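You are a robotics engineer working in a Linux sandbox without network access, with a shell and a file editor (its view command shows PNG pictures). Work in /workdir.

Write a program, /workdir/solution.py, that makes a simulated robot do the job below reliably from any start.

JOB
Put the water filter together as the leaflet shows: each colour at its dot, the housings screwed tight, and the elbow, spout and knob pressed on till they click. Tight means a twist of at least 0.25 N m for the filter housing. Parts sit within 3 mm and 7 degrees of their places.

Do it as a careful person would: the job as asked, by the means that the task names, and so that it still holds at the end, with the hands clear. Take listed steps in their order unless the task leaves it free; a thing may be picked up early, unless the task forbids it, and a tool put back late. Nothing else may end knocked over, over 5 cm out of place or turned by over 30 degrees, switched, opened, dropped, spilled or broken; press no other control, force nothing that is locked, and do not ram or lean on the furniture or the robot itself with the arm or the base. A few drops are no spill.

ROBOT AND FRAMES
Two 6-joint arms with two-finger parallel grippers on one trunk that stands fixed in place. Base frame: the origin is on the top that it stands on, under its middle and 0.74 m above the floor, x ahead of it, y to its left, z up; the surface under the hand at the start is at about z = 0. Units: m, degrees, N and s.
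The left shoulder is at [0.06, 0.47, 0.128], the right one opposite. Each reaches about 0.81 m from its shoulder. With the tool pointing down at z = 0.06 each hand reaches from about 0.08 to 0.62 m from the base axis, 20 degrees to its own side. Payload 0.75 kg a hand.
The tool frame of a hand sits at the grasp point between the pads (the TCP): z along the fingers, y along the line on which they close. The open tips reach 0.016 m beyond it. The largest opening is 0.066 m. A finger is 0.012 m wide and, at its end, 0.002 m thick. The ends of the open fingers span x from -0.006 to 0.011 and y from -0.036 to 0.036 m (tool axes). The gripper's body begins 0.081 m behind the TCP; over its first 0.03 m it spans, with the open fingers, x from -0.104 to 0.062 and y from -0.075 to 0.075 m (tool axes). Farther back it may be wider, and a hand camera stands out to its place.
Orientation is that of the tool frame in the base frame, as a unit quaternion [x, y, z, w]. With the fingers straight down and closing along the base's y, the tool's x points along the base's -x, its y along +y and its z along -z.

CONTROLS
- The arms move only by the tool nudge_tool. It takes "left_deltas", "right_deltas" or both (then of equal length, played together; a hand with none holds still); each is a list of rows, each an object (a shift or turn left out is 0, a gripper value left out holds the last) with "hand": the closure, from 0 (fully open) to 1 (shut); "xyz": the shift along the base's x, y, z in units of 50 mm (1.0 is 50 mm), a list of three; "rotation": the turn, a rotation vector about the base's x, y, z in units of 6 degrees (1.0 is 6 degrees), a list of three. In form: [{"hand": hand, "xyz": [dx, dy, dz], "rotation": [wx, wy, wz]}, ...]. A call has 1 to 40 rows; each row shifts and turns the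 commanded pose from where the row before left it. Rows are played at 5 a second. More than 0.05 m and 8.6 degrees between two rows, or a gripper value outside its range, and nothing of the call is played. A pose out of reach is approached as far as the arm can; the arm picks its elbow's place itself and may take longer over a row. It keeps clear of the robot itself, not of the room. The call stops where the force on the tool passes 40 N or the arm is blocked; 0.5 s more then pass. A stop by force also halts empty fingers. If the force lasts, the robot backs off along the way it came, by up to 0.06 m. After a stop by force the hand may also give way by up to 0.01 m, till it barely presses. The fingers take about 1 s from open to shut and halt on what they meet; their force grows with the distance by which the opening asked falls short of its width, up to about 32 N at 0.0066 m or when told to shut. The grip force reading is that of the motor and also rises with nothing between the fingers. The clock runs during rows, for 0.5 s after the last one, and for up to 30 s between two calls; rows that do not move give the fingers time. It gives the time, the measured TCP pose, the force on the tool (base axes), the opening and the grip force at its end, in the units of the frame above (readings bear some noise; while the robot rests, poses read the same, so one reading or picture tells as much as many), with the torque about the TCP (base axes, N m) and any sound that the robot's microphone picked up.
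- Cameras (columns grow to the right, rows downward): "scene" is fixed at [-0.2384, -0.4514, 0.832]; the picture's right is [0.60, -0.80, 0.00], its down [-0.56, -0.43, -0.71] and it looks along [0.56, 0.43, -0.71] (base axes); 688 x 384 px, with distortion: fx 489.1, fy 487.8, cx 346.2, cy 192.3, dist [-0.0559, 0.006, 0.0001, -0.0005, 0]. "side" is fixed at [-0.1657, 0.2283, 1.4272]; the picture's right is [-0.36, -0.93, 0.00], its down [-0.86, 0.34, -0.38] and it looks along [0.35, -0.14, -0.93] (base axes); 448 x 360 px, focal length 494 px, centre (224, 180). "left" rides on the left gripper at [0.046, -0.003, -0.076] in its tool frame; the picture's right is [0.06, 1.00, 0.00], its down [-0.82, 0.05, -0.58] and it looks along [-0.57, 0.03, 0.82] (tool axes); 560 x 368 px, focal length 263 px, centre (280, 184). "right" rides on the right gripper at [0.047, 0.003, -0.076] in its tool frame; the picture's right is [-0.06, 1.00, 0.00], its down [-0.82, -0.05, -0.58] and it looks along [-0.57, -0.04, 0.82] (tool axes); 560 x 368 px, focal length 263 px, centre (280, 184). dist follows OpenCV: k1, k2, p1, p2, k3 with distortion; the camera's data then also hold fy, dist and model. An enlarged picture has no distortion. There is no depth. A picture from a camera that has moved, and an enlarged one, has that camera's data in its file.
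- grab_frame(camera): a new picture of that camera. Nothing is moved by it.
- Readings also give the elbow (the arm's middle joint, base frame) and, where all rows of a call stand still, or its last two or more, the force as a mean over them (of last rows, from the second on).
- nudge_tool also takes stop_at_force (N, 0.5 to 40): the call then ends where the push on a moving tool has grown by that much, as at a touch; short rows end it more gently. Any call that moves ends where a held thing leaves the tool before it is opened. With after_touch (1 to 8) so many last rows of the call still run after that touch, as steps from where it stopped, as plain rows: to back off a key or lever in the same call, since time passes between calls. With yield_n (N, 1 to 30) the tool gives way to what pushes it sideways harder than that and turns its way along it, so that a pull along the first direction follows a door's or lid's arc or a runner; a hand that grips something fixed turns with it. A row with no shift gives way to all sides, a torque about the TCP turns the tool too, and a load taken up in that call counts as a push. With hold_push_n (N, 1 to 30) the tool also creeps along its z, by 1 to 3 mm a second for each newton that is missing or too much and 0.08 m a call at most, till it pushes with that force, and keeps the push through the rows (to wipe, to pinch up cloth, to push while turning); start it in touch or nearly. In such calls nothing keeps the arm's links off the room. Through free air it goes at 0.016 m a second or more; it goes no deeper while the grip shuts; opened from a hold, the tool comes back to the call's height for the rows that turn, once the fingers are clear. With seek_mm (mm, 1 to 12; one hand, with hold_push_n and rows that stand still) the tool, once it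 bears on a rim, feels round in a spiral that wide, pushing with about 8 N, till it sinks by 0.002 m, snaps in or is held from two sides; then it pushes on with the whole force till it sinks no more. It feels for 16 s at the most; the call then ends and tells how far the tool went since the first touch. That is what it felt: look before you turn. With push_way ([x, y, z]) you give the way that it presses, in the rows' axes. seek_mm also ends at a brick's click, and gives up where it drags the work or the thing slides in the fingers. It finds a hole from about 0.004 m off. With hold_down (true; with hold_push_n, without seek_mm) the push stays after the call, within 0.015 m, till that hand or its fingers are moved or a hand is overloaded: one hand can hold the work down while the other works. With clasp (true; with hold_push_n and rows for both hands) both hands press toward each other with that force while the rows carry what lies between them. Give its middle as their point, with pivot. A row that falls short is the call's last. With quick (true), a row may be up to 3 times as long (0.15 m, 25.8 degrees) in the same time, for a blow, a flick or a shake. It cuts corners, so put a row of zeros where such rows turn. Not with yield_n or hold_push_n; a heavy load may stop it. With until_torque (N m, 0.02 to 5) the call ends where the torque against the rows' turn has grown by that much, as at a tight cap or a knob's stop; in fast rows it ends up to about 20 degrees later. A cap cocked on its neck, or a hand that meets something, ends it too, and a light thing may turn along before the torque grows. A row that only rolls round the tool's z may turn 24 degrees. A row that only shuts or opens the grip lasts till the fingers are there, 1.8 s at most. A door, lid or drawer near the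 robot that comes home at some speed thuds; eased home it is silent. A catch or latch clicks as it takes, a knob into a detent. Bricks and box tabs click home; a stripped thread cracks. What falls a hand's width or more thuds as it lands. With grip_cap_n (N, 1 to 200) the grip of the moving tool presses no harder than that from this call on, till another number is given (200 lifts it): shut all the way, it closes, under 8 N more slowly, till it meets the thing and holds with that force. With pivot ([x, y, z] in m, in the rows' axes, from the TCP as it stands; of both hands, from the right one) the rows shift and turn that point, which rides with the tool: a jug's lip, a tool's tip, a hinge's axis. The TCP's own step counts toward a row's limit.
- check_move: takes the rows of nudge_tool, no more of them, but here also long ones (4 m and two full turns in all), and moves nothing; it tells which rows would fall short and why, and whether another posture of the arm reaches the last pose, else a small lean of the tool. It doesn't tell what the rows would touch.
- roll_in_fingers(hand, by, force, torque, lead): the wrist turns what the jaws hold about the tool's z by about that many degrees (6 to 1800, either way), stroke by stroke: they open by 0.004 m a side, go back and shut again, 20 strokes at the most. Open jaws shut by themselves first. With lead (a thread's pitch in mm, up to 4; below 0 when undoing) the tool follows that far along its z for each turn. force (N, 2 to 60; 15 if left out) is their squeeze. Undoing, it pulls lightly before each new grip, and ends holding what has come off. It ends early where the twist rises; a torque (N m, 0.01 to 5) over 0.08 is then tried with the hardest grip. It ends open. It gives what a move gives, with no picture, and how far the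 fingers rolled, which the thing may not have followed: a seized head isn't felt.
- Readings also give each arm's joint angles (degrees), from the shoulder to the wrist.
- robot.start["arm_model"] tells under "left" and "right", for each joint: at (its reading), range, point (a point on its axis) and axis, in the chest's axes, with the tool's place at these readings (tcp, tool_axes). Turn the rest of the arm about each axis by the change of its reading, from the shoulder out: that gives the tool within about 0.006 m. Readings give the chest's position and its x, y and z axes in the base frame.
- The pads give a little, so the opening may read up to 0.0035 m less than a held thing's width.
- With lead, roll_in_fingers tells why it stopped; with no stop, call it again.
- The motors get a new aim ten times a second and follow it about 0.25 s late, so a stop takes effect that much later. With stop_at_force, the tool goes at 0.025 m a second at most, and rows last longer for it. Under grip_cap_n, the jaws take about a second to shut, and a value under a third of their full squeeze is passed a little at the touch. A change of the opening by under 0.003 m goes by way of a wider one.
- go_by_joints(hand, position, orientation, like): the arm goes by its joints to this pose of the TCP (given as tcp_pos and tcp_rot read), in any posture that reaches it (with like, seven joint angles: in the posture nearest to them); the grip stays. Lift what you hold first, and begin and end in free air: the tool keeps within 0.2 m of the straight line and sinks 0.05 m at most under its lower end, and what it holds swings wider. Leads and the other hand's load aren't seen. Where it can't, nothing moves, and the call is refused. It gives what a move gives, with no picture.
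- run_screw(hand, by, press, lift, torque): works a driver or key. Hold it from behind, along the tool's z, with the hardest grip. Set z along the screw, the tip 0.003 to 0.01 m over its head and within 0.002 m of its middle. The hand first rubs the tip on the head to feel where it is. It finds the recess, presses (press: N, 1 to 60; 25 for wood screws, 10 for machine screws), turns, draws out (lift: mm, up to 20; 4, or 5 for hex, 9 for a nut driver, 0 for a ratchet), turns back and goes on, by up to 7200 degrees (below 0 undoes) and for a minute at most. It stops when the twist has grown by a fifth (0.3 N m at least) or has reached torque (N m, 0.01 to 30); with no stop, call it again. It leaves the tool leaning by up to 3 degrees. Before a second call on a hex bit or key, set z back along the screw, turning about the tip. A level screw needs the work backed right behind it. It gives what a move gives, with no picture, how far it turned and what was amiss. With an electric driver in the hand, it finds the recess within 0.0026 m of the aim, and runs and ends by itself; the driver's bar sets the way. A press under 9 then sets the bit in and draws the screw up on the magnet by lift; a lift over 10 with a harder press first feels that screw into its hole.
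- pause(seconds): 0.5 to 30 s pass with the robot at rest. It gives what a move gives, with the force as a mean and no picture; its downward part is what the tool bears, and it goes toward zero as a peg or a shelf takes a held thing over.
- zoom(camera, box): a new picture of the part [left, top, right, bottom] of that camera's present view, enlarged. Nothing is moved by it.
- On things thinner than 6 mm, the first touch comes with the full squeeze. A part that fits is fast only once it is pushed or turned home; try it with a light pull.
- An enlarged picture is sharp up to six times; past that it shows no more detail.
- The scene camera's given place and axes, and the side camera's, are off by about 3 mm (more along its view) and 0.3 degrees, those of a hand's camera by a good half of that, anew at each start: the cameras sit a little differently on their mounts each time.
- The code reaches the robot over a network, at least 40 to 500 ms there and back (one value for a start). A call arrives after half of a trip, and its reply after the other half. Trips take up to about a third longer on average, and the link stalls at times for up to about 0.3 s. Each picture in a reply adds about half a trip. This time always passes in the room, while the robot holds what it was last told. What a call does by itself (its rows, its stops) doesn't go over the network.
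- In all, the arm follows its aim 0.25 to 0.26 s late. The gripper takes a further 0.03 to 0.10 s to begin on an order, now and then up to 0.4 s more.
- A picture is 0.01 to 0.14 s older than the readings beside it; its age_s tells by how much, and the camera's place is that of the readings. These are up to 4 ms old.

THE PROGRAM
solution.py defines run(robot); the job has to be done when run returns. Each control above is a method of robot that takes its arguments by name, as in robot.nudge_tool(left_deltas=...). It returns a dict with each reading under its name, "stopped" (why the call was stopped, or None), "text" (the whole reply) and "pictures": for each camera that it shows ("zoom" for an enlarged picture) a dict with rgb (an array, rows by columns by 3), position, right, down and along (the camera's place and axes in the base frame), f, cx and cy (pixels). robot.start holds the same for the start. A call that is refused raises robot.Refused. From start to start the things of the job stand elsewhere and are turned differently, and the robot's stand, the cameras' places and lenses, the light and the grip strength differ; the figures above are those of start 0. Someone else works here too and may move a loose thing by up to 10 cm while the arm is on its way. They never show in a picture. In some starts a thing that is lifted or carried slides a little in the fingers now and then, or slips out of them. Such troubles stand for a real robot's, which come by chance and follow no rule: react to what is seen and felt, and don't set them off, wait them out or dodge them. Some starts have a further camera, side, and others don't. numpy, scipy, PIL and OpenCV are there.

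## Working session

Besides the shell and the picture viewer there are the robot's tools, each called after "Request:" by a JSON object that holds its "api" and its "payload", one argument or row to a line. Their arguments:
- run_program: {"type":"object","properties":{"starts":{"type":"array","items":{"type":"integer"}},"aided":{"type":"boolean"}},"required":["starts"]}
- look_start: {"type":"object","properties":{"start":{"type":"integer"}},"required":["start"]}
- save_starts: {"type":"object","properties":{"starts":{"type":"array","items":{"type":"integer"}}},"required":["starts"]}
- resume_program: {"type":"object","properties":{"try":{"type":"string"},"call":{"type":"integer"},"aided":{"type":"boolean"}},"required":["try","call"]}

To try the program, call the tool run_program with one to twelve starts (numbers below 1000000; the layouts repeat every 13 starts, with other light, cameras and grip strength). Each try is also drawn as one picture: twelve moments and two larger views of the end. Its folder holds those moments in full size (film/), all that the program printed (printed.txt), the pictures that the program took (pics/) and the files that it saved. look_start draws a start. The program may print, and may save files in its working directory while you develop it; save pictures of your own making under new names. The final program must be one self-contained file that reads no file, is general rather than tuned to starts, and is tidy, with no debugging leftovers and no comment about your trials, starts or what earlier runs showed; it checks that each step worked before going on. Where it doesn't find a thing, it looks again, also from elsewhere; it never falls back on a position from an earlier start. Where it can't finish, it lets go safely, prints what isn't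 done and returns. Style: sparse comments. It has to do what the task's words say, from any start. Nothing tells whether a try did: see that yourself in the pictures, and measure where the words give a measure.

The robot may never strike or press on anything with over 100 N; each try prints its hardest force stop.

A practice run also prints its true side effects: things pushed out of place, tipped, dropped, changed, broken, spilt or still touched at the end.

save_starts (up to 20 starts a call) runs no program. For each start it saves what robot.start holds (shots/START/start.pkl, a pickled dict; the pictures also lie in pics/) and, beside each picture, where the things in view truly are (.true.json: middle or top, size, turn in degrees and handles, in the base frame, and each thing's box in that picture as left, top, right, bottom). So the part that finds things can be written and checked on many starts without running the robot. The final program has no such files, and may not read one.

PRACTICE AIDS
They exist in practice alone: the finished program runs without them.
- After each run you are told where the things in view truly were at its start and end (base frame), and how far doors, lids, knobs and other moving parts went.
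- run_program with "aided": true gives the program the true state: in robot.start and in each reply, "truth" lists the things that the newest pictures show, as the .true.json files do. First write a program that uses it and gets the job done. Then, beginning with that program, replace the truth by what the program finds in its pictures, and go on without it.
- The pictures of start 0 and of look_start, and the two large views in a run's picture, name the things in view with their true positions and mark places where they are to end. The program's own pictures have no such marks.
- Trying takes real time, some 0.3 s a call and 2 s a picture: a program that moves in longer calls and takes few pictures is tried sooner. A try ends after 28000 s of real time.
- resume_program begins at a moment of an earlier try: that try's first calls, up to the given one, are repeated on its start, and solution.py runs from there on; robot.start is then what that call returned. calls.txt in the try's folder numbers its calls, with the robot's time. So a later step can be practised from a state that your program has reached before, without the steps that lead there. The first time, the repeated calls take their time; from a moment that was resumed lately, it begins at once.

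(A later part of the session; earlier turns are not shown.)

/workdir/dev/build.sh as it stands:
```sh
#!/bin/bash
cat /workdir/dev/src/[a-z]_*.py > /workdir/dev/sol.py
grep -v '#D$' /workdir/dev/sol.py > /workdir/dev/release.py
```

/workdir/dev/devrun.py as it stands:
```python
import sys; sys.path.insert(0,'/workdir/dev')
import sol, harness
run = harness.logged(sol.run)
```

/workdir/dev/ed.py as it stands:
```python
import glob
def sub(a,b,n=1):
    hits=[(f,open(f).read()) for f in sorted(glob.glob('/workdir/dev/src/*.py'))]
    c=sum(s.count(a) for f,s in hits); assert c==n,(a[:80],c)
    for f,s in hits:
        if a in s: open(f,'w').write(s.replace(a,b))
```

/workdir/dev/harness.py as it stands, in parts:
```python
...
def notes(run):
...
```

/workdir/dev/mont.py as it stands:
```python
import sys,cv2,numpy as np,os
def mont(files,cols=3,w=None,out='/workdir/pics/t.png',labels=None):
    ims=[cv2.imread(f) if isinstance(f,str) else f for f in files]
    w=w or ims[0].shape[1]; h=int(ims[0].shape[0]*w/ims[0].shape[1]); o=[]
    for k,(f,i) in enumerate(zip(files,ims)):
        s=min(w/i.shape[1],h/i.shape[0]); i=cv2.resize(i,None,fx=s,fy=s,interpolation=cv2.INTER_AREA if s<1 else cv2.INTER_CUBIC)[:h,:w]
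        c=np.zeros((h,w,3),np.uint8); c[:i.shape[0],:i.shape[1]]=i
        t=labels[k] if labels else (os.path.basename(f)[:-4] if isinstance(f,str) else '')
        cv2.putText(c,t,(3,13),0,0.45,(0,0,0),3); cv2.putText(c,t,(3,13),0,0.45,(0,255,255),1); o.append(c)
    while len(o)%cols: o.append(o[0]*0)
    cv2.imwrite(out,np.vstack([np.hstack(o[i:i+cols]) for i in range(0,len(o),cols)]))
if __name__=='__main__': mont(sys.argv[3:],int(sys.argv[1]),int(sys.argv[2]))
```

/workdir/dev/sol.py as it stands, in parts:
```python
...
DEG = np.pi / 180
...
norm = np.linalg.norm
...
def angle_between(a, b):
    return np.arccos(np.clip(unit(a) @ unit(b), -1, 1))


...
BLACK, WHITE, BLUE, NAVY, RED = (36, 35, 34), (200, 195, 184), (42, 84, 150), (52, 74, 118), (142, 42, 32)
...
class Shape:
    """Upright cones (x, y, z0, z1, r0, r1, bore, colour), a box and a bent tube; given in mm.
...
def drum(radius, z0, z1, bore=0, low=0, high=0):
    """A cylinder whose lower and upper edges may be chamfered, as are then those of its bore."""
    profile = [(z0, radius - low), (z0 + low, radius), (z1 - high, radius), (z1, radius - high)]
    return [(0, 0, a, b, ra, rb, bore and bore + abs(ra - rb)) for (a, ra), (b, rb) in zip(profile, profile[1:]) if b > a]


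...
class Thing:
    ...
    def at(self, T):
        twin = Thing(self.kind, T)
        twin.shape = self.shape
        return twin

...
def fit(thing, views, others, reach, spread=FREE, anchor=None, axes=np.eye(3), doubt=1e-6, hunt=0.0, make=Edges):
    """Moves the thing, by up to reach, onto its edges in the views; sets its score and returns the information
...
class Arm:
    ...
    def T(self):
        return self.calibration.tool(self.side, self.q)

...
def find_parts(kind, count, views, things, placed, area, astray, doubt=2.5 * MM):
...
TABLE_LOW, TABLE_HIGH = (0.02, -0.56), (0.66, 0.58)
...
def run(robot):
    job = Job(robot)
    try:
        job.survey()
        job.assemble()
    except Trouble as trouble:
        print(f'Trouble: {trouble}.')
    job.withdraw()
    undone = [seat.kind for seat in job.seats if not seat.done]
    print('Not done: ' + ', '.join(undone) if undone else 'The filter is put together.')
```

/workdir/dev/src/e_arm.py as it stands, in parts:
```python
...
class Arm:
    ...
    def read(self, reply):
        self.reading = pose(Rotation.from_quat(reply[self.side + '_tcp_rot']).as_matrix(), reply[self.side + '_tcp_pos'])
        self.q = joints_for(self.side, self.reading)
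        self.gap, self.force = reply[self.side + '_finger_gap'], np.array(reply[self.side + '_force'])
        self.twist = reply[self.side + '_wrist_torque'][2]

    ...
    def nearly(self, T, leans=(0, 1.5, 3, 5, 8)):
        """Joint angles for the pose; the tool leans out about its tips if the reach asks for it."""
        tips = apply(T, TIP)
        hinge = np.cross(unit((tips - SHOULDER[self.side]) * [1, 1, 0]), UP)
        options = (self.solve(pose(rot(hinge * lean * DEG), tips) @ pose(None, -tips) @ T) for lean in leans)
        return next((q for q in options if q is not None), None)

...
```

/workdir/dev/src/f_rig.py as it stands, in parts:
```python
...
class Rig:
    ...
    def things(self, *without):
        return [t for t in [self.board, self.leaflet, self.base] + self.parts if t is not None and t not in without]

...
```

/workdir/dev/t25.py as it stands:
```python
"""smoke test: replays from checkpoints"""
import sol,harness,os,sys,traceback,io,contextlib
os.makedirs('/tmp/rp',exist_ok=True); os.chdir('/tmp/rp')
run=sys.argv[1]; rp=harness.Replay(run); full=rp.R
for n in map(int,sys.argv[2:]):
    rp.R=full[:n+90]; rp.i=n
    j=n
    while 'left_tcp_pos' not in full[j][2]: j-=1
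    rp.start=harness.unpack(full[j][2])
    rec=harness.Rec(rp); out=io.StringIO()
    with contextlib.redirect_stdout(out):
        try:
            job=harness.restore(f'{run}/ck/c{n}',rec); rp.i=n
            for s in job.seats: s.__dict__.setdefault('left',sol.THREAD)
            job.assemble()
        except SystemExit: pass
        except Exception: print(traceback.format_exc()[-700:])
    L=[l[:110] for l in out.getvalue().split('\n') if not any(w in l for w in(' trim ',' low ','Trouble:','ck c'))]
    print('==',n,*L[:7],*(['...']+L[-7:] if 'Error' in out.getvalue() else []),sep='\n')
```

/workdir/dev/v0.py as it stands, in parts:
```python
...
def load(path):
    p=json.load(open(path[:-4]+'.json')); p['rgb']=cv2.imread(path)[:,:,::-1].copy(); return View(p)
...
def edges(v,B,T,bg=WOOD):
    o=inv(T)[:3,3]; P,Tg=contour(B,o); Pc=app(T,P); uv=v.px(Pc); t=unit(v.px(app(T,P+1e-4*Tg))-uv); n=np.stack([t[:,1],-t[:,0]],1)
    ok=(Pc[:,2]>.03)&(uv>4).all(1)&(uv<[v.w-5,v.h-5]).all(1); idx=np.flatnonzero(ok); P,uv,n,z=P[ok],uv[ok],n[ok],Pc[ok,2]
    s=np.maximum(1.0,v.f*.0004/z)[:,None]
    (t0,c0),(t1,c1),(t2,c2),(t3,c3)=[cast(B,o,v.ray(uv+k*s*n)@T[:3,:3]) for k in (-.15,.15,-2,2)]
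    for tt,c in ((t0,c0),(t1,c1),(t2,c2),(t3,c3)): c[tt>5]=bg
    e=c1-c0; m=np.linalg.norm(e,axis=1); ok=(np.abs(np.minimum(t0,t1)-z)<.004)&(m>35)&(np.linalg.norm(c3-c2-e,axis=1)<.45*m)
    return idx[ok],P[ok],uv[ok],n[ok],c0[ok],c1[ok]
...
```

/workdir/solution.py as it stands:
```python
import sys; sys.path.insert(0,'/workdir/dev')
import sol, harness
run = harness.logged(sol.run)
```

```bash
cd /workdir/runs; sed -n '/^ck c1297/,$p' 036_start2/out.txt | grep -v ' trim \|  low ' | cut -c1-120; python ../dev/mont.py 3 520 $(ls 036_start2/fits/* | tail -7 | grep -v base)
```

```text
ck c1297
1297@1662 PLAN knob [0.,-42.] left True 0.16 8.07 8.00 [228.5,40.7,22.]
1302@1672[215] sight knob 0.24 [0.867,0.688,-0.278] z 11.75 tilt 0.28
1305@1674[216] sight knob 0.28 [-0.1,-0.2,-0.1] z 11.69 tilt 0.48
1310@1680 grip -1.11 [1.3,-1.8,-1.1] [1.,-1.,-1.8] gap 26.70 29.30
1314@1684[217] held knob 0.48 [0.1,0.1,-0.9] [-0.5,4.,0.9]
1314@1684[218] base 0.51 3.97 [-0.1,-0.1,0.3] [0.4,0.,-1.7]
1326@1698 enter 0.67 [0.2,-0.8,10.2] 0.72 [-0.5,1.3,2.1]
1328@1698[219] held knob 0.45 [-0.1,0.1,0.2] [-0.3,0.6,0.1]
1330@1701 press [-0.3,0.6,2.2] [-0.2,0.3,0.4]
1331@1702 HEARD snap
1331@1702 press [-0.2,0.5,-1.6] [-2.1,2.4,1.6]
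1335@1705[220] base 0.60 2.10 [-0.2,-0.1,0.1] [0.4,0.,-1.7]
1335@1705[221] seated knob 0.53 [-1.4,0.3,-1.9] [-0.1,4.1,-0.3]
1335@1705 DONE knob
ck c1335
1338@1710 ASTRAY [0.,-0.6,11.] [-0.1,0.3,-0.6] [-1.2,0.8,-1.6]
The filter is put together.
```

View /workdir/pics/t.png

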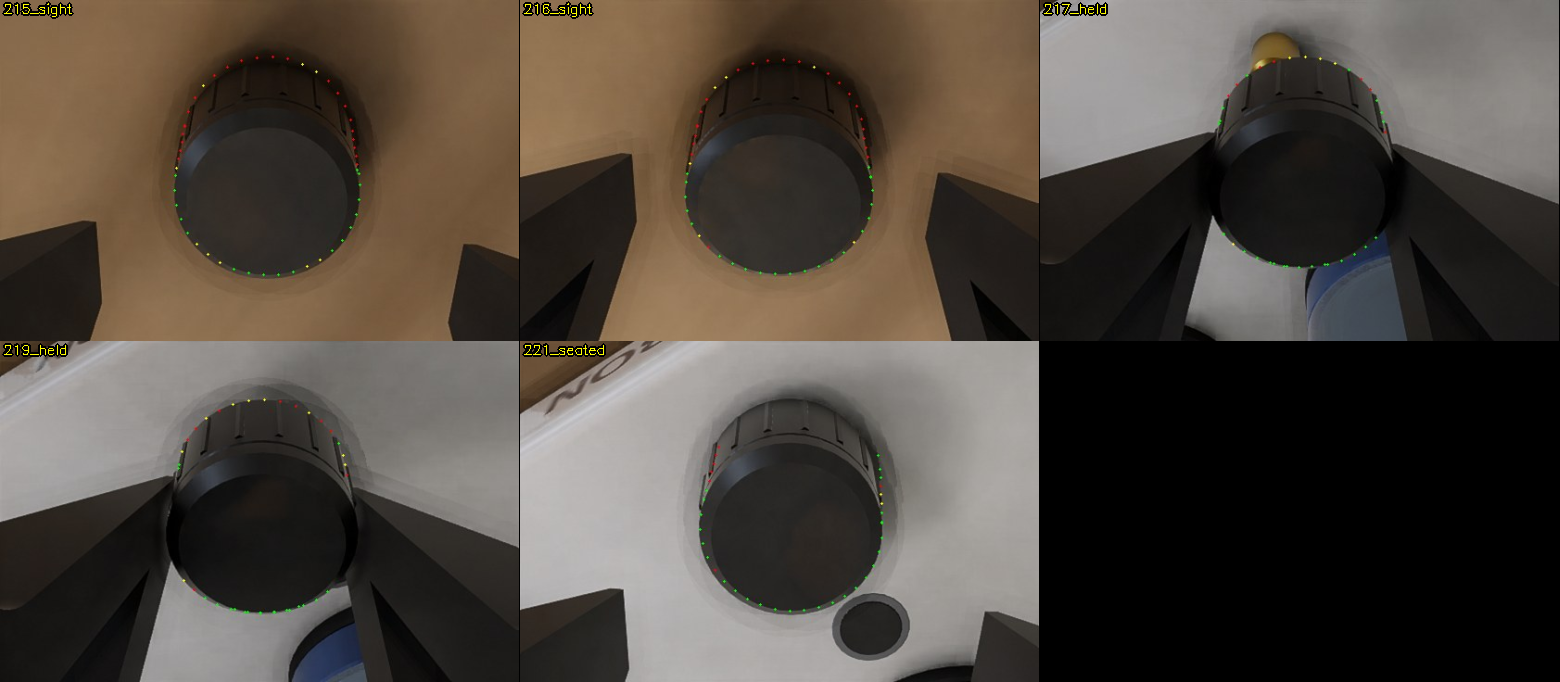

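```bash
cd /workdir/dev; cat > t23.py <<'EOF'
from sol import *
import harness
N=[(k,tag,v,t,o) for k,tag,v,t,o in harness.notes('036_start2') if t.kind=='knob']
for side,top,r in ((BLACK,BLACK,14),((62,58,54),BLACK,14),((80,72,66),(46,45,44),14),((80,72,66),(46,45,44),14.2),((70,62,54),(50,49,48),14.2),((50,49,48),(50,49,48),14.2)):
    sh=Shape([(0,0,0,18,r-.3,r,0,side),(0,0,18,20,r,12,0,top)],colour=BLACK)
    out=[]
    for k,tag,v,t,o in N:
        u=t.at(t.T); u.shape=sh
        for reach in (.003,.0015): fit(u,[v],o,reach,[.003,.003,.003,.05,.05,.1])
        out.append(f'{u.score:.2f}/{u.T[2,3]*1e3:.1f}/{len(u.edges[0])}')
    print(side,top,r,*out)
EOF
python t23.py
```

```text
(36, 35, 34) (36, 35, 34) 14 0.22/11.9/51 0.26/11.7/50 0.43/69.7/35 0.44/50.3/38 0.51/37.0/37
(62, 58, 54) (36, 35, 34) 14 0.24/11.9/50 0.29/11.7/51 0.63/69.7/36 0.63/50.3/38 0.55/37.0/37
(80, 72, 66) (46, 45, 44) 14 0.35/12.0/50 0.39/11.8/51 0.68/69.6/38 0.71/50.3/38 0.60/37.0/37
(80, 72, 66) (46, 45, 44) 14.2 0.40/10.5/41 0.48/10.7/38 0.65/68.7/32 0.66/49.4/32 0.61/35.6/35
(70, 62, 54) (50, 49, 48) 14.2 0.46/10.2/37 0.49/10.6/38 0.65/68.8/32 0.61/49.4/32 0.61/35.7/35
(50, 49, 48) (50, 49, 48) 14.2 0.46/10.3/37 0.45/10.7/39 0.49/68.7/32 0.45/49.3/32 0.62/35.7/35
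```

```bash
cd /workdir/dev; cat > e.py <<'EOF'
from ed import sub
sub("'knob': Shape(drum(14, 0, 20, high=2), colour=BLACK, close=0.22),","'knob': Shape([(0, 0, 0, 18, 13.8, 14, 0, (70, 64, 58)), (0, 0, 18, 20, 14, 12, 0, (44, 43, 42))], colour=BLACK, close=0.25),")
EOF
python e.py && ./build.sh; cat > t23.py <<'EOF'
from ds import *
import sys
for s in eval(sys.argv[1]):
    rig,views=pickle.load(open(f'/tmp/found{s}.pkl','rb'))
    for t in rig.things(): t.shape=Thing(t.kind,t.T).shape
    old=[t for t in rig.parts if t.kind=='knob'][0]; rig.parts=[t for t in rig.parts if t.kind not in('knob','sediment cartridge','elbow','spout')]
    f=find_parts('knob',3,views,rig.things(),[],(TABLE_LOW,TABLE_HIGH),False)
    print(s,round(old.score,2),[(round(t.score,2),round(norm(t.centre-old.centre)*1e3),round(angle_between(t.axis,old.axis)/DEG)) for t in f],flush=True)
EOF
python t23.py "range(0,13,2)" > /tmp/a.txt & python t23.py "range(1,13,2)"; wait; cat /tmp/a.txt | sed 's/np.float..//g'
```

```text
1 0.56 [(np.float64(0.62), 0, 0)]
3 0.53 [(np.float64(0.59), 0, 0)]
5 0.61 [(np.float64(0.68), 0, 0)]
7 0.78 [(np.float64(0.8), 0, 0)]
9 0.59 [(np.float64(0.57), 4, 90)]
11 0.52 [(np.float64(0.56), 0, 0)]
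0 0.58 [((0.63), 0, 0)]
2 0.52 [((0.56), 0, 0)]
4 0.76 [((0.77), 2, 1)]
6 0.61 [((0.68), 0, 0)]
8 0.59 [((0.62), 0, 0)]
10 0.71 [((0.71), 0, 0)]
12 0.57 [((0.55), 0, 0)]
```

```bash
cd /workdir
cat > dev/sumry.sh <<'EOF'
#!/bin/bash
# usage: sumry.sh RUNNUMBER [starts]
r=$1; shift
for d in $(if [ $# -gt 0 ]; then for s in "$@"; do echo /workdir/runs/${r}_start$s; done; else ls -dv /workdir/runs/${r}_*; fi); do
python - $d <<'PY'
import sys,re
d=sys.argv[1]; s=int(d.split('start')[1]); out=[]; cur=''; last=None; n=0
for l in open(d+'/out.txt'):
    w=l.split()
    if len(w)<2: continue
    if w[1]=='PLAN': cur=w[2][:4]
    t=None
    if w[1]=='TROUBLE': t=re.sub(r'\[.*|stopped in row.*hand\):|; the comm.*|\(the read.*|\bthe ','',' '.join(w[2:])).strip(); t=f'{cur}:{t}'
    elif w[1]=='screwed': t='S'+'/'.join(w[2:5])
    elif 'Error' in l or l.startswith('Not done') or l.startswith('The filter') or 'crack' in l: t=l.strip()[:70]
    if t is None: continue
    if t==last: n+=1; continue
    if n: out[-1]+=f' x{n+1}'
    n=0; last=t; out.append((w[0].split('@')[0]+' ' if w[1]=='TROUBLE' else '')+t)
if n: out[-1]+=f' x{n+1}'
print(f'== {s} (L{s%13})',' | '.join(out[:22]+['...']*(len(out)>23)+out[22:][-1:]))
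PY
done
EOF
chmod +x dev/sumry.sh; dev/sumry.sh 036 2
```

```text
== 2 (L2) 205 seal:seal does not go in | 232 seal:seal is not where it was | 333 wash:left arm cannot reach | 490 mine:base is not where it was | 525 mine:mineral cartridge is not where it was | 678 cap:fingers do not get down to cap | S0.38/0/-5.55 | S0.91/0/-80.70 | S0.56/0/-121.21 | The filter is put together.
```

Request:
{"api": "run_program", "payload": {
  "starts": [13,14,16,17,18,19,20,21,22,23,24,25]
}}

```text
start 13: the program ran to its end; ended at 3042 s after 3405 calls; force stops 1, the hardest at 40 N; side effects: none; picture: runs/037_start13/film.png
truly, at the start (base frame, m): filter base middle [0.405, 0.015, 0.043], turned -90.0 degrees; housing seal middle [0.377, 0.299, 0.015], turned 159.0 degrees; cartridge washer middle [0.335, 0.467, 0.003], turned 40.0 degrees; sediment cartridge middle [0.512, 0.298, 0.043], turned -130.0 degrees; cartridge cap middle [0.211, 0.018, 0.016], turned 12.0 degrees; housing seal middle [0.292, 0.196, 0.015], turned -166.0 degrees; cartridge washer middle [0.525, 0.459, 0.003], turned -66.0 degrees; carbon cartridge middle [0.176, 0.379, 0.031], turned 154.0 degrees; cartridge cap middle [0.288, -0.26, 0.018], turned -107.0 degrees; housing seal middle [0.192, 0.489, 0.003], turned -14.0 degrees; cartridge washer middle [0.211, 0.216, 0.012], turned -1.0 degrees; mineral cartridge middle [0.419, 0.209, 0.043], turned 82.0 degrees; cartridge cap middle [0.432, -0.336, 0.018], turned -39.0 degrees; flow limiter middle [0.441, -0.141, 0.021], turned 100.0 degrees; check valve middle [0.312, -0.049, 0.021], turned -138.0 degrees; filter housing middle [0.367, -0.219, 0.057], turned 108.0 degrees
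truly, at the end (base frame, m): filter base middle [0.41, 0.018, 0.043], turned -92.0 degrees; housing seal middle [0.443, 0.102, 0.04], turned 173.0 degrees; cartridge washer middle [0.438, -0.068, 0.054], turned -12.0 degrees; sediment cartridge middle [0.443, 0.102, 0.088], turned -162.0 degrees; cartridge cap middle [0.443, 0.101, 0.118], turned -113.0 degrees; housing seal middle [0.44, 0.017, 0.04], turned -168.0 degrees; cartridge washer middle [0.442, 0.102, 0.054], turned -111.0 degrees; carbon cartridge middle [0.44, 0.017, 0.088], turned -72.0 degrees; cartridge cap middle [0.437, -0.068, 0.118], turned -20.0 degrees; housing seal middle [0.437, -0.068, 0.04], turned 113.0 degrees; cartridge washer middle [0.44, 0.016, 0.054], turned -143.0 degrees; mineral cartridge middle [0.437, -0.068, 0.088], turned 95.0 degrees; cartridge cap middle [0.44, 0.017, 0.118], turned -43.0 degrees; flow limiter middle [0.37, 0.119, 0.054], turned 153.0 degrees; filter housing middle [0.442, 0.102, 0.087], turned 145.0 degrees; filter housing middle [0.44, 0.017, 0.087], turned -95.0 degrees
None cpu 264

start 14: the program ran to its end; ended at 1522 s after 1521 calls; force stops 0; side effects: none; picture: runs/037_start14/film.png
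truly, at the start (base frame, m): filter base middle [0.405, 0.015, 0.043], turned -90.0 degrees; housing seal middle [0.157, 0.114, 0.003], turned 165.0 degrees; cartridge washer middle [0.493, 0.211, 0.015], turned 81.0 degrees; sediment cartridge middle [0.502, 0.307, 0.043], turned -86.0 degrees; cartridge cap middle [0.122, -0.162, 0.006], turned 111.0 degrees; housing seal middle [0.261, 0.208, 0.015], turned -63.0 degrees; cartridge washer middle [0.416, 0.292, 0.015], turned -12.0 degrees; carbon cartridge middle [0.43, 0.396, 0.043], turned -85.0 degrees; cartridge cap middle [0.346, -0.473, 0.006], turned 174.0 degrees; housing seal middle [0.274, 0.11, 0.015], turned -153.0 degrees; cartridge washer middle [0.102, 0.226, 0.003], turned 176.0 degrees; mineral cartridge middle [0.17, 0.209, 0.031], turned -23.0 degrees; cartridge cap middle [0.529, -0.349, 0.013], turned 129.0 degrees; flow limiter middle [0.202, -0.027, 0.009], turned -26.0 degrees; check valve middle [0.235, -0.239, 0.021], turned -54.0 degrees; filter housing middle [0.45, -0.175, 0.057], turned -90.0 degrees
truly, at the end (base frame, m): filter base middle [0.406, 0.016, 0.043], turned -91.0 degrees; housing seal middle [0.434, -0.069, 0.04], turned 124.0 degrees; cartridge washer middle [0.436, 0.016, 0.054], turned 53.0 degrees; sediment cartridge middle [0.437, 0.101, 0.088], turned -125.0 degrees; cartridge cap middle [0.437, 0.101, 0.118], turned 168.0 degrees; housing seal middle [0.437, 0.102, 0.04], turned -65.0 degrees; cartridge washer middle [0.436, 0.101, 0.054], turned -15.0 degrees; carbon cartridge middle [0.436, 0.016, 0.088], turned -146.0 degrees; cartridge cap middle [0.435, -0.068, 0.118], turned -129.0 degrees; housing seal middle [0.436, 0.017, 0.04], turned -140.0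 degrees; cartridge washer middle [0.435, -0.069, 0.054], turned -152.0 degrees; mineral cartridge middle [0.434, -0.069, 0.088], turned -84.0 degrees; cartridge cap middle [0.435, 0.017, 0.118], turned -169.0 degrees; filter housing middle [0.436, 0.016, 0.087], turned -97.0 degrees; filter housing middle [0.437, 0.101, 0.087], turned -24.0 degrees; filter housing middle [0.435, -0.069, 0.087], turned -73.0 degrees
None cpu 101

start 16: the program ran to its end; ended at 1413 s after 1194 calls; force stops 0; side effects: none; picture: runs/037_start16/film.png
truly, at the start (base frame, m): filter base middle [0.405, 0.015, 0.043], turned -90.0 degrees; housing seal middle [0.249, 0.204, 0.015], turned 147.0 degrees; cartridge washer middle [0.335, 0.492, 0.003], turned 30.0 degrees; sediment cartridge middle [0.249, 0.299, 0.043], turned -38.0 degrees; cartridge cap middle [0.23, -0.167, 0.018], turned -179.0 degrees; housing seal middle [0.2, 0.11, 0.01], turned -152.0 degrees; cartridge washer middle [0.339, 0.271, 0.015], turned -102.0 degrees; carbon cartridge middle [0.495, 0.473, 0.018], turned -180.0 degrees; cartridge cap middle [0.562, -0.43, 0.006], turned -150.0 degrees; housing seal middle [0.194, 0.379, 0.009], turned 49.0 degrees; cartridge washer middle [0.571, 0.282, 0.003], turned -88.0 degrees; mineral cartridge middle [0.541, 0.366, 0.031], turned -170.0 degrees; cartridge cap middle [0.275, -0.383, 0.018], turned 150.0 degrees; flow limiter middle [0.499, 0.232, 0.021], turned -5.0 degrees; check valve middle [0.231, -0.289, 0.021], turned 53.0 degrees; filter housing middle [0.45, -0.175, 0.057], turned -90.0 degrees
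truly, at the end (base frame, m): filter base middle [0.412, 0.017, 0.043], turned -93.0 degrees; housing seal middle [0.447, 0.101, 0.04], turned 100.0 degrees; cartridge washer middle [0.438, -0.069, 0.054], turned -43.0 degrees; sediment cartridge middle [0.446, 0.1, 0.088], turned -41.0 degrees; cartridge cap middle [0.447, 0.101, 0.118], turned -153.0 degrees; housing seal middle [0.442, 0.016, 0.04], turned -26.0 degrees; cartridge washer middle [0.447, 0.101, 0.054], turned -103.0 degrees; carbon cartridge middle [0.442, 0.016, 0.088], turned -29.0 degrees; cartridge cap middle [0.443, 0.017, 0.118], turned -93.0 degrees; housing seal middle [0.438, -0.069, 0.04], turned -141.0 degrees; cartridge washer middle [0.442, 0.016, 0.054], turned -126.0 degrees; mineral cartridge middle [0.438, -0.069, 0.088], turned 110.0 degrees; cartridge cap middle [0.438, -0.069, 0.118], turned 166.0 degrees; check valve middle [0.364, -0.08, 0.054], turned 95.0 degrees; filter housing middle [0.442, 0.016, 0.087], turned -72.0 degrees; filter housing middle [0.438, -0.069, 0.087], turned -66.0 degrees
None cpu 78

start 17: the program ran to its end; ended at 1565 s after 2150 calls; force stops 0; side effects: none; picture: runs/037_start17/film.png
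truly, at the start (base frame, m): filter base middle [0.355, 0.015, 0.043], turned -90.0 degrees; housing seal middle [0.157, 0.081, 0.012], turned -7.0 degrees; cartridge washer middle [0.39, 0.285, 0.015], turned 82.0 degrees; sediment cartridge middle [0.338, 0.348, 0.043], turned 134.0 degrees; cartridge cap middle [0.151, -0.345, 0.013], turned 169.0 degrees; housing seal middle [0.156, 0.297, 0.011], turned 43.0 degrees; cartridge washer middle [0.544, 0.262, 0.003], turned -139.0 degrees; carbon cartridge middle [0.109, 0.16, 0.018], turned -89.0 degrees; cartridge cap middle [0.159, -0.084, 0.015], turned 177.0 degrees; housing seal middle [0.251, 0.434, 0.01], turned 3.0 degrees; cartridge washer middle [0.316, 0.425, 0.01], turned 147.0 degrees; mineral cartridge middle [0.476, 0.468, 0.018], turned -12.0 degrees; cartridge cap middle [0.576, -0.27, 0.006], turned -87.0 degrees; flow limiter middle [0.243, -0.014, 0.021], turned -16.0 degrees; check valve middle [0.289, 0.22, 0.021], turned -49.0 degrees; filter housing middle [0.4, -0.175, 0.057], turned -90.0 degrees
truly, at the end (base frame, m): filter base middle [0.355, 0.015, 0.043], turned -90.0 degrees; housing seal middle [0.385, 0.015, 0.041], turned 134.0 degrees; cartridge washer middle [0.385, 0.1, 0.054], turned 110.0 degrees; sediment cartridge middle [0.385, 0.1, 0.088], turned 119.0 degrees; cartridge cap middle [0.151, -0.345, 0.013], turned 169.0 degrees; housing seal middle [0.385, -0.071, 0.041], turned 173.0 degrees; cartridge washer middle [0.385, -0.07, 0.054], turned -7.0 degrees; carbon cartridge middle [0.385, 0.015, 0.088], turned 64.0 degrees; cartridge cap middle [0.159, -0.084, 0.015], turned 177.0 degrees; housing seal middle [0.385, 0.1, 0.041], turned -149.0 degrees; cartridge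 washer middle [0.385, 0.015, 0.054], turned -6.0 degrees; mineral cartridge middle [0.655, 0.269, 0.018], turned -10.0 degrees; cartridge cap middle [0.576, -0.27, 0.006], turned -87.0 degrees; flow limiter middle [0.243, -0.014, 0.021], turned -16.0 degrees; check valve middle [0.289, 0.22, 0.021], turned -49.0 degrees; filter housing middle [0.4, -0.175, 0.057], turned -90.0 degrees
None cpu 137

start 18: the program ran to its end; ended at 1668 s after 1219 calls; force stops 0; side effects: none; picture: runs/037_start18/film.png
truly, at the start (base frame, m): filter base middle [0.405, 0.015, 0.043], turned -90.0 degrees; housing seal middle [0.421, 0.411, 0.015], turned -74.0 degrees; cartridge washer middle [0.27, 0.14, 0.015], turned -25.0 degrees; sediment cartridge middle [0.46, 0.32, 0.043], turned -90.0 degrees; cartridge cap middle [0.17, -0.09, 0.006], turned -130.0 degrees; housing seal middle [0.194, 0.37, 0.009], turned -3.0 degrees; cartridge washer middle [0.263, 0.225, 0.015], turned -105.0 degrees; carbon cartridge middle [0.437, 0.22, 0.043], turned -116.0 degrees; cartridge cap middle [0.21, -0.197, 0.016], turned -42.0 degrees; housing seal middle [0.286, 0.466, 0.003], turned 117.0 degrees; cartridge washer middle [0.51, 0.285, 0.015], turned -70.0 degrees; mineral cartridge middle [0.532, 0.424, 0.031], turned -26.0 degrees; cartridge cap middle [0.389, -0.471, 0.006], turned 51.0 degrees; flow limiter middle [0.197, 0.232, 0.007], turned 90.0 degrees; check valve middle [0.197, 0.186, 0.009], turned 81.0 degrees; filter housing middle [0.437, -0.178, 0.057], turned 5.0 degrees
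truly, at the end (base frame, m): filter base middle [0.408, 0.015, 0.043], turned -93.0 degrees; housing seal middle [0.443, 0.099, 0.04], turned -108.0 degrees; cartridge washer middle [0.443, 0.098, 0.054], turned -14.0 degrees; sediment cartridge middle [0.442, 0.099, 0.088], turned -125.0 degrees; cartridge cap middle [0.443, 0.099, 0.118], turned -108.0 degrees; housing seal middle [0.433, -0.072, 0.04], turned -36.0 degrees; cartridge washer middle [0.437, 0.013, 0.054], turned -108.0 degrees; carbon cartridge middle [0.437, 0.014, 0.088], turned -135.0 degrees; cartridge cap middle [0.432, -0.071, 0.118], turned -162.0 degrees; housing seal middle [0.438, 0.014, 0.04], turned 73.0 degrees; cartridge washer middle [0.432, -0.071, 0.054], turned -180.0 degrees; mineral cartridge middle [0.432, -0.071, 0.088], turned -120.0 degrees; cartridge cap middle [0.437, 0.014, 0.118], turned 151.0 degrees; flow limiter middle [0.37, 0.118, 0.054], turned -125.0 degrees; filter housing middle [0.438, 0.014, 0.087], turned -19.0 degrees; filter housing middle [0.433, -0.071, 0.087], turned -93.0 degrees
None cpu 79

start 19: the program ran to its end; ended at 4846 s after 3631 calls; force stops 0; side effects: none; picture: runs/037_start19/film.png
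truly, at the start (base frame, m): filter base middle [0.355, 0.015, 0.043], turned -90.0 degrees; housing seal middle [0.1, 0.147, 0.003], turned 152.0 degrees; cartridge washer middle [0.183, 0.469, 0.003], turned -44.0 degrees; sediment cartridge middle [0.12, 0.349, 0.031], turned -134.0 degrees; cartridge cap middle [0.311, -0.234, 0.018], turned -139.0 degrees; housing seal middle [0.218, 0.024, 0.015], turned -7.0 degrees; cartridge washer middle [0.396, 0.299, 0.015], turned -117.0 degrees; carbon cartridge middle [0.515, 0.45, 0.018], turned 123.0 degrees; cartridge cap middle [0.215, -0.192, 0.018], turned -19.0 degrees; housing seal middle [0.244, 0.307, 0.015], turned -2.0 degrees; cartridge washer middle [0.249, 0.472, 0.003], turned -129.0 degrees; mineral cartridge middle [0.496, 0.343, 0.031], turned -83.0 degrees; cartridge cap middle [0.068, -0.273, 0.006], turned 134.0 degrees; flow limiter middle [0.257, 0.082, 0.021], turned -59.0 degrees; check valve middle [0.455, -0.076, 0.021], turned -92.0 degrees; filter housing middle [0.4, -0.175, 0.057], turned -90.0 degrees
truly, at the end (base frame, m): filter base middle [0.356, 0.017, 0.043], turned -90.0 degrees; housing seal middle [0.385, 0.017, 0.04], turned 168.0 degrees; cartridge washer middle [0.386, -0.068, 0.054], turned -176.0 degrees; sediment cartridge middle [0.385, 0.102, 0.088], turned -43.0 degrees; cartridge cap middle [0.385, 0.018, 0.118], turned -121.0 degrees; housing seal middle [0.384, 0.102, 0.04], turned 23.0 degrees; cartridge washer middle [0.385, 0.102, 0.054], turned -131.0 degrees; carbon cartridge middle [0.385, 0.017, 0.088], turned -163.0 degrees; cartridge cap middle [0.384, 0.102, 0.118], turned 42.0 degrees; housing seal middle [0.386, -0.069, 0.041], turned -70.0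 degrees; cartridge washer middle [0.386, 0.017, 0.054], turned 129.0 degrees; mineral cartridge middle [0.386, -0.068, 0.088], turned -141.0 degrees; cartridge cap middle [0.386, -0.068, 0.118], turned 73.0 degrees; flow limiter middle [0.257, 0.082, 0.021], turned -59.0 degrees; check valve middle [0.455, -0.076, 0.021], turned -92.0 degrees; filter housing middle [0.386, 0.017, 0.087], turned -82.0 degrees
None cpu 600

start 20: the program ran to its end; ended at 1423 s after 1116 calls; force stops 0; side effects: none; picture: runs/037_start20/film.png
truly, at the start (base frame, m): filter base middle [0.384, 0.12, 0.043], turned -99.0 degrees; housing seal middle [0.248, 0.177, 0.015], turned -5.0 degrees; cartridge washer middle [0.157, -0.106, 0.003], turned 145.0 degrees; sediment cartridge middle [0.461, 0.374, 0.043], turned -176.0 degrees; cartridge cap middle [0.249, 0.069, 0.018], turned 160.0 degrees; housing seal middle [0.318, 0.469, 0.003], turned -10.0 degrees; carbon cartridge middle [0.491, 0.464, 0.031], turned -53.0 degrees; cartridge cap middle [0.374, -0.416, 0.006], turned 16.0 degrees; housing seal middle [0.52, 0.298, 0.013], turned 175.0 degrees; cartridge washer middle [0.607, 0.324, 0.003], turned 88.0 degrees; mineral cartridge middle [0.236, 0.329, 0.043], turned -33.0 degrees; cartridge cap middle [0.269, -0.238, 0.018], turned -107.0 degrees; flow limiter middle [0.311, 0.376, 0.021], turned 152.0 degrees; check valve middle [0.158, -0.224, 0.007], turned -56.0 degrees; filter housing middle [0.476, -0.175, 0.057], turned 93.0 degrees; filter housing middle [0.396, -0.241, 0.057], turned -77.0 degrees
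truly, at the end (base frame, m): filter base middle [0.392, 0.122, 0.043], turned -102.0 degrees; housing seal middle [0.44, 0.198, 0.04], turned 13.0 degrees; cartridge washer middle [0.422, 0.115, 0.054], turned -166.0 degrees; sediment cartridge middle [0.439, 0.198, 0.088], turned 155.0 degrees; cartridge cap middle [0.44, 0.199, 0.118], turned 175.0 degrees; housing seal middle [0.422, 0.115, 0.04], turned -54.0 degrees; carbon cartridge middle [0.422, 0.115, 0.088], turned -95.0 degrees; housing seal middle [0.403, 0.033, 0.04], turned 132.0 degrees; cartridge washer middle [0.439, 0.199, 0.054], turned -13.0 degrees; mineral cartridge middle [0.403, 0.033, 0.088], turned -2.0 degrees; cartridge cap middle [0.402, 0.033, 0.118], turned -2.0 degrees; flow limiter middle [0.372, 0.229, 0.054], turned 124.0 degrees; check valve middle [0.329, 0.034, 0.054], turned 154.0 degrees; filter housing middle [0.421, 0.115, 0.087], turned 179.0 degrees; filter housing middle [0.403, 0.032, 0.087], turned -79.0 degrees; filter housing middle [0.44, 0.198, 0.087], turned -4.0 degrees
None cpu 78

start 21: the program ran to its end; ended at 1795 s after 1307 calls; force stops 0; side effects: none; picture: runs/037_start21/film.png
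truly, at the start (base frame, m): filter base middle [0.405, 0.015, 0.043], turned -90.0 degrees; housing seal middle [0.451, 0.354, 0.015], turned 16.0 degrees; cartridge washer middle [0.508, 0.42, 0.012], turned -165.0 degrees; sediment cartridge middle [0.378, 0.221, 0.043], turned 37.0 degrees; cartridge cap middle [0.241, -0.341, 0.018], turned -149.0 degrees; housing seal middle [0.252, 0.138, 0.015], turned 162.0 degrees; cartridge washer middle [0.149, 0.279, 0.003], turned -12.0 degrees; carbon cartridge middle [0.509, 0.283, 0.043], turned 150.0 degrees; cartridge cap middle [0.377, -0.303, 0.018], turned 123.0 degrees; housing seal middle [0.305, 0.383, 0.015], turned 70.0 degrees; cartridge washer middle [0.341, 0.48, 0.003], turned -92.0 degrees; mineral cartridge middle [0.357, 0.296, 0.043], turned 71.0 degrees; cartridge cap middle [0.521, -0.343, 0.015], turned -32.0 degrees; flow limiter middle [0.266, 0.228, 0.021], turned -75.0 degrees; check valve middle [0.242, -0.059, 0.021], turned -65.0 degrees; filter housing middle [0.45, -0.175, 0.057], turned -90.0 degrees
truly, at the end (base frame, m): filter base middle [0.416, 0.017, 0.043], turned -93.0 degrees; housing seal middle [0.451, 0.1, 0.04], turned -17.0 degrees; cartridge washer middle [0.442, -0.069, 0.054], turned -33.0 degrees; sediment cartridge middle [0.45, 0.1, 0.088], turned 34.0 degrees; cartridge cap middle [0.451, 0.1, 0.118], turned -90.0 degrees; housing seal middle [0.446, 0.016, 0.04], turned 166.0 degrees; cartridge washer middle [0.446, 0.015, 0.054], turned 91.0 degrees; carbon cartridge middle [0.446, 0.015, 0.088], turned 136.0 degrees; cartridge cap middle [0.442, -0.069, 0.118], turned 137.0 degrees; housing seal middle [0.441, -0.07, 0.04], turned 8.0 degrees; cartridge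 washer middle [0.45, 0.1, 0.054], turned -139.0 degrees; mineral cartridge middle [0.441, -0.069, 0.088], turned 84.0 degrees; cartridge cap middle [0.446, 0.016, 0.118], turned 28.0 degrees; filter housing middle [0.446, 0.015, 0.087], turned -68.0 degrees; filter housing middle [0.451, 0.1, 0.087], turned -35.0 degrees; filter housing middle [0.442, -0.069, 0.087], turned 0.0 degrees
None cpu 192

start 22: the program ran to its end; ended at 1979 s after 1231 calls; force stops 0; side effects: none; picture: runs/037_start22/film.png
truly, at the start (base frame, m): filter base middle [0.405, 0.015, 0.043], turned -90.0 degrees; housing seal middle [0.432, 0.275, 0.015], turned 4.0 degrees; cartridge washer middle [0.145, -0.081, 0.003], turned -74.0 degrees; sediment cartridge middle [0.287, 0.31, 0.043], turned -5.0 degrees; cartridge cap middle [0.292, -0.17, 0.018], turned 57.0 degrees; housing seal middle [0.135, 0.047, 0.003], turned 54.0 degrees; cartridge washer middle [0.126, 0.295, 0.003], turned -71.0 degrees; carbon cartridge middle [0.498, 0.213, 0.043], turned -75.0 degrees; cartridge cap middle [0.276, -0.058, 0.018], turned 149.0 degrees; housing seal middle [0.245, 0.455, 0.003], turned -92.0 degrees; cartridge washer middle [0.329, 0.46, 0.003], turned -123.0 degrees; mineral cartridge middle [0.19, 0.331, 0.031], turned 127.0 degrees; cartridge cap middle [0.42, -0.381, 0.018], turned 19.0 degrees; flow limiter middle [0.259, -0.236, 0.021], turned -31.0 degrees; check valve middle [0.198, -0.139, 0.007], turned 90.0 degrees; filter housing middle [0.45, -0.175, 0.057], turned -90.0 degrees
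truly, at the end (base frame, m): filter base middle [0.401, 0.018, 0.043], turned -88.0 degrees; housing seal middle [0.429, 0.103, 0.04], turned -24.0 degrees; cartridge washer middle [0.431, 0.018, 0.054], turned -43.0 degrees; sediment cartridge middle [0.428, 0.103, 0.088], turned -18.0 degrees; cartridge cap middle [0.431, 0.019, 0.118], turned 90.0 degrees; housing seal middle [0.431, 0.018, 0.04], turned 102.0 degrees; cartridge washer middle [0.434, -0.066, 0.054], turned -114.0 degrees; carbon cartridge middle [0.431, 0.018, 0.088], turned -88.0 degrees; cartridge cap middle [0.428, 0.104, 0.118], turned 180.0 degrees; housing seal middle [0.433, -0.067, 0.04], turned -136.0 degrees; cartridge washer middle [0.429, 0.103, 0.054], turned -161.0 degrees; mineral cartridge middle [0.433, -0.067, 0.088], turned 53.0 degrees; cartridge cap middle [0.433, -0.066, 0.118], turned 7.0 degrees; filter housing middle [0.431, 0.018, 0.087], turned -65.0 degrees; filter housing middle [0.429, 0.103, 0.087], turned -144.0 degrees; filter housing middle [0.434, -0.067, 0.087], turned 76.0 degrees
None cpu 89

start 23: the program ran to its end; ended at 1758 s after 1670 calls; force stops 0; side effects: none; picture: runs/037_start23/film.png
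truly, at the start (base frame, m): filter base middle [0.405, 0.015, 0.043], turned -90.0 degrees; housing seal middle [0.197, 0.149, 0.01], turned 0.0 degrees; cartridge washer middle [0.392, 0.322, 0.015], turned 77.0 degrees; sediment cartridge middle [0.428, 0.457, 0.031], turned 28.0 degrees; cartridge cap middle [0.23, 0.018, 0.018], turned -18.0 degrees; housing seal middle [0.308, 0.32, 0.015], turned -133.0 degrees; cartridge washer middle [0.628, 0.306, 0.003], turned -153.0 degrees; carbon cartridge middle [0.313, 0.451, 0.031], turned 142.0 degrees; cartridge cap middle [0.379, -0.466, 0.006], turned -80.0 degrees; housing seal middle [0.215, 0.404, 0.011], turned -147.0 degrees; cartridge washer middle [0.487, 0.3, 0.015], turned 149.0 degrees; mineral cartridge middle [0.495, 0.221, 0.043], turned 0.0 degrees; cartridge cap middle [0.334, -0.355, 0.018], turned -180.0 degrees; check valve middle [0.349, -0.149, 0.021], turned -119.0 degrees; filter housing middle [0.45, -0.175, 0.057], turned -90.0 degrees; filter housing middle [0.501, -0.265, 0.057], turned -51.0 degrees
truly, at the end (base frame, m): filter base middle [0.402, 0.018, 0.043], turned -88.0 degrees; housing seal middle [0.433, 0.019, 0.04], turned 131.0 degrees; cartridge washer middle [0.429, 0.105, 0.054], turned 48.0 degrees; sediment cartridge middle [0.429, 0.104, 0.088], turned -16.0 degrees; cartridge cap middle [0.429, 0.105, 0.118], turned 12.0 degrees; housing seal middle [0.429, 0.104, 0.04], turned -147.0 degrees; cartridge washer middle [0.435, -0.066, 0.054], turned 169.0 degrees; carbon cartridge middle [0.432, 0.019, 0.088], turned 98.0 degrees; cartridge cap middle [0.432, 0.02, 0.118], turned -77.0 degrees; housing seal middle [0.435, -0.066, 0.041], turned 48.0 degrees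; cartridge washer middle [0.432, 0.019, 0.054], turned 138.0 degrees; mineral cartridge middle [0.435, -0.066, 0.088], turned -45.0 degrees; cartridge cap middle [0.435, -0.065, 0.118], turned -176.0 degrees; flow limiter middle [0.426, 0.186, 0.021], turned 87.0 degrees; check valve middle [0.349, -0.149, 0.021], turned -119.0 degrees; filter housing middle [0.432, 0.019, 0.087], turned -105.0 degrees
None cpu 168

start 24: the program ran to its end; ended at 2535 s after 1869 calls; force stops 0; side effects: none; picture: runs/037_start24/film.png
truly, at the start (base frame, m): filter base middle [0.405, 0.015, 0.043], turned -90.0 degrees; housing seal middle [0.235, 0.477, 0.003], turned 110.0 degrees; cartridge washer middle [0.216, -0.052, 0.015], turned 151.0 degrees; sediment cartridge middle [0.378, 0.213, 0.043], turned -180.0 degrees; cartridge cap middle [0.352, -0.252, 0.018], turned -58.0 degrees; housing seal middle [0.424, 0.314, 0.015], turned -77.0 degrees; cartridge washer middle [0.504, 0.218, 0.015], turned 175.0 degrees; carbon cartridge middle [0.446, 0.45, 0.031], turned 111.0 degrees; cartridge cap middle [0.442, -0.389, 0.016], turned 60.0 degrees; housing seal middle [0.534, 0.307, 0.01], turned -88.0 degrees; mineral cartridge middle [0.372, 0.408, 0.043], turned 29.0 degrees; cartridge cap middle [0.336, -0.332, 0.018], turned -102.0 degrees; check valve middle [0.243, -0.14, 0.021], turned -71.0 degrees; filter housing middle [0.45, -0.175, 0.057], turned -90.0 degrees; filter housing middle [0.505, -0.251, 0.057], turned 93.0 degrees; filter housing middle [0.544, -0.329, 0.045], turned 6.0 degrees
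truly, at the end (base frame, m): filter base middle [0.406, 0.015, 0.043], turned -90.0 degrees; housing seal middle [0.436, 0.016, 0.04], turned 155.0 degrees; cartridge washer middle [0.435, 0.1, 0.054], turned -178.0 degrees; sediment cartridge middle [0.435, 0.1, 0.088], turned -170.0 degrees; cartridge cap middle [0.436, 0.017, 0.118], turned -135.0 degrees; housing seal middle [0.435, 0.101, 0.04], turned -93.0 degrees; cartridge washer middle [0.436, 0.016, 0.054], turned 177.0 degrees; carbon cartridge middle [0.436, 0.016, 0.088], turned 66.0 degrees; cartridge cap middle [0.436, -0.07, 0.118], turned -172.0 degrees; housing seal middle [0.436, -0.069, 0.041], turned 146.0 degrees; mineral cartridge middle [0.436, -0.069, 0.088], turned -61.0 degrees; cartridge cap middle [0.435, 0.1, 0.118], turned -25.0 degrees; flow limiter middle [0.194, 0.1, 0.009], turned 110.0 degrees; check valve middle [0.243, -0.14, 0.021], turned -71.0 degrees; filter housing middle [0.14, 0.36, 0.027], turned -58.0 degrees; filter housing middle [0.436, 0.015, 0.087], turned 132.0 degrees
None cpu 199

start 25: the program ran to its end; ended at 1807 s after 1240 calls; force stops 0; side effects: none; picture: runs/037_start25/film.png
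truly, at the start (base frame, m): filter base middle [0.372, -0.05, 0.043], turned 85.0 degrees; housing seal middle [0.474, 0.294, 0.011], turned 110.0 degrees; cartridge washer middle [0.386, 0.126, 0.015], turned -127.0 degrees; sediment cartridge middle [0.436, 0.372, 0.043], turned -6.0 degrees; cartridge cap middle [0.191, -0.209, 0.018], turned -18.0 degrees; housing seal middle [0.241, 0.343, 0.015], turned -161.0 degrees; cartridge washer middle [0.026, 0.204, 0.003], turned -48.0 degrees; carbon cartridge middle [0.28, 0.439, 0.031], turned 15.0 degrees; cartridge cap middle [0.301, -0.312, 0.018], turned -116.0 degrees; housing seal middle [0.275, 0.154, 0.015], turned 53.0 degrees; cartridge washer middle [0.185, 0.459, 0.003], turned 145.0 degrees; mineral cartridge middle [0.137, 0.029, 0.031], turned 111.0 degrees; cartridge cap middle [0.336, -0.399, 0.013], turned -7.0 degrees; flow limiter middle [0.141, 0.227, 0.009], turned 173.0 degrees; check valve middle [0.141, 0.115, 0.009], turned 123.0 degrees; filter housing middle [0.525, -0.238, 0.027], turned 94.0 degrees
truly, at the end (base frame, m): filter base middle [0.37, -0.05, 0.043], turned 85.0 degrees; housing seal middle [0.348, 0.037, 0.04], turned 43.0 degrees; cartridge washer middle [0.333, -0.132, 0.054], turned -159.0 degrees; sediment cartridge middle [0.333, -0.132, 0.088], turned -10.0 degrees; cartridge cap middle [0.333, -0.133, 0.118], turned -22.0 degrees; housing seal middle [0.34, -0.047, 0.04], turned 179.0 degrees; cartridge washer middle [0.34, -0.047, 0.054], turned -9.0 degrees; carbon cartridge middle [0.34, -0.047, 0.088], turned -22.0 degrees; cartridge cap middle [0.34, -0.047, 0.118], turned -44.0 degrees; housing seal middle [0.333, -0.133, 0.04], turned 19.0 degrees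; cartridge washer middle [0.348, 0.038, 0.054], turned 81.0 degrees; mineral cartridge middle [0.347, 0.037, 0.088], turned 77.0 degrees; cartridge cap middle [0.347, 0.037, 0.118], turned 139.0 degrees; check valve middle [0.421, 0.046, 0.054], turned 134.0 degrees; filter housing middle [0.347, 0.037, 0.087], turned -139.0 degrees; filter housing middle [0.34, -0.047, 0.087], turned -27.0 degrees
None cpu 93
```

```bash
cd /workdir; dev/sumry.sh 037; for d in runs/037_*; do echo -n "$(basename $d | cut -c10-):$(date -r $d/out.txt +%H:%M) "; done
```

```text
== 13 (L0) 150 seal:seal is not where it was | 345 wash:washer is not in its seat | 415 wash:washer is not where it was | 601 wash:washer is not in its seat x2 | 1165 hous:right arm was stopped:  held thing left tool | S0.55/0/13.00 | S0.43/0/5.00 | S0.39/0/4.00 | 1730 elbo:elbow does not go in x3 | 2113 elbo:no flow limiter is to be seen x5 | 2707 elbo:left arm was stopped:  force on tool passed its limit at 40 N | 2804 elbo:left arm falls short | 2861 elbo:elbow does not go in x2 | 3072 elbo:left arm falls short | 3196 elbo:elbow does not go in x3 | 3374 elbo:left arm was stopped:  held thing left tool | Not done: elbow, knob
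== 14 (L1) 249 wash:left arm was stopped:  held thing left tool | 324 wash:washer is not in its seat x2 | 745 wash:no washer is to be seen | S0.48/0/5.00 | S0.62/0/-4.00 | S0.35/0/4.00 | The filter is put together.
== 16 (L3) 104 seal:left arm was stopped:  held thing left tool | S0.52/0/-0.00 | S0.37/0/1.00 | 874 hous:housing is not where it was | S0.54/0/-2.00 | The filter is put together.
== 17 (L4) 220 wash:washer is not where it was | 466 mine:left arm was stopped:  held thing left tool | 591 mine:no mineral cartridge is to be seen x11 | Not done: mineral cartridge, cap, cap, cap, housing, housing, housing,
== 18 (L5) 139 seal:left arm was stopped:  held thing left tool | S0.38/0/10.00 | S0.58/0/-9.00 | S0.57/0/-13.00 | The filter is put together.
== 19 (L6) 309 wash:washer is not in its seat | S0.50/0/8.00 | 729 hous:housing is not where it was | S0.46/0/5.00 | 858 hous:right arm was stopped:  held thing left tool | 875 hous:housing is not where it was x10 | 1602 hous:no housing is to be seen | 1759 hous:no washer is to be seen x8 | 2841 hous:no seal is to be seen x4 | 3357 hous:no washer is to be seen x3 | Not done: washer, mineral cartridge, cap, housing, flow limiter, check
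== 20 (L7) S0.58/0/-0.00 | S0.55/0/1.00 | S0.46/0/4.00 | The filter is put together.
== 21 (L8) S0.37/0/10.00 | S0.54/0/-18.00 | S0.43/0/4.00 | 1154 spou:right arm was stopped:  held thing left tool | 1176 spou:spout is not where it was x2 | The filter is put together.
== 22 (L9) S0.50/0/5.00 | S0.49/0/10.00 | S0.53/0/-1.00 | 1114 spou:spout is not where it was | The filter is put together.
== 23 (L10) 489 cap:cap is not where it was | S0.37/0/13.00 | S0.39/0/1.00 | 840 hous:housing is not where it was x10 | 1539 hous:no housing is to be seen x2 | Not done: housing, flow limiter, check valve, elbow, spout, knob
== 24 (L11) 362 sedi:sediment cartridge is not where it was | S0.36/0/1.00 | 784 hous:left arm was stopped:  held thing left tool | 922 hous:no grip on housing is within reach x3 | S0.47/0/5.00 | 1127 hous:no grip on housing is within reach x7 | 1614 hous:no housing is to be seen x3 | Not done: housing, flow limiter, check valve, elbow, spout, knob
== 25 (L12) S0.52/0/5.00 | S0.40/0/5.00 | S0.52/0/5.00 | 1141 knob:knob does not go in x2 | The filter is put together.
13:07:42 14:06:34 16:06:30 17:06:18 18:06:35 19:07:36 20:06:27 21:06:40 22:06:41 23:06:32 24:06:46 25:06:40 
```

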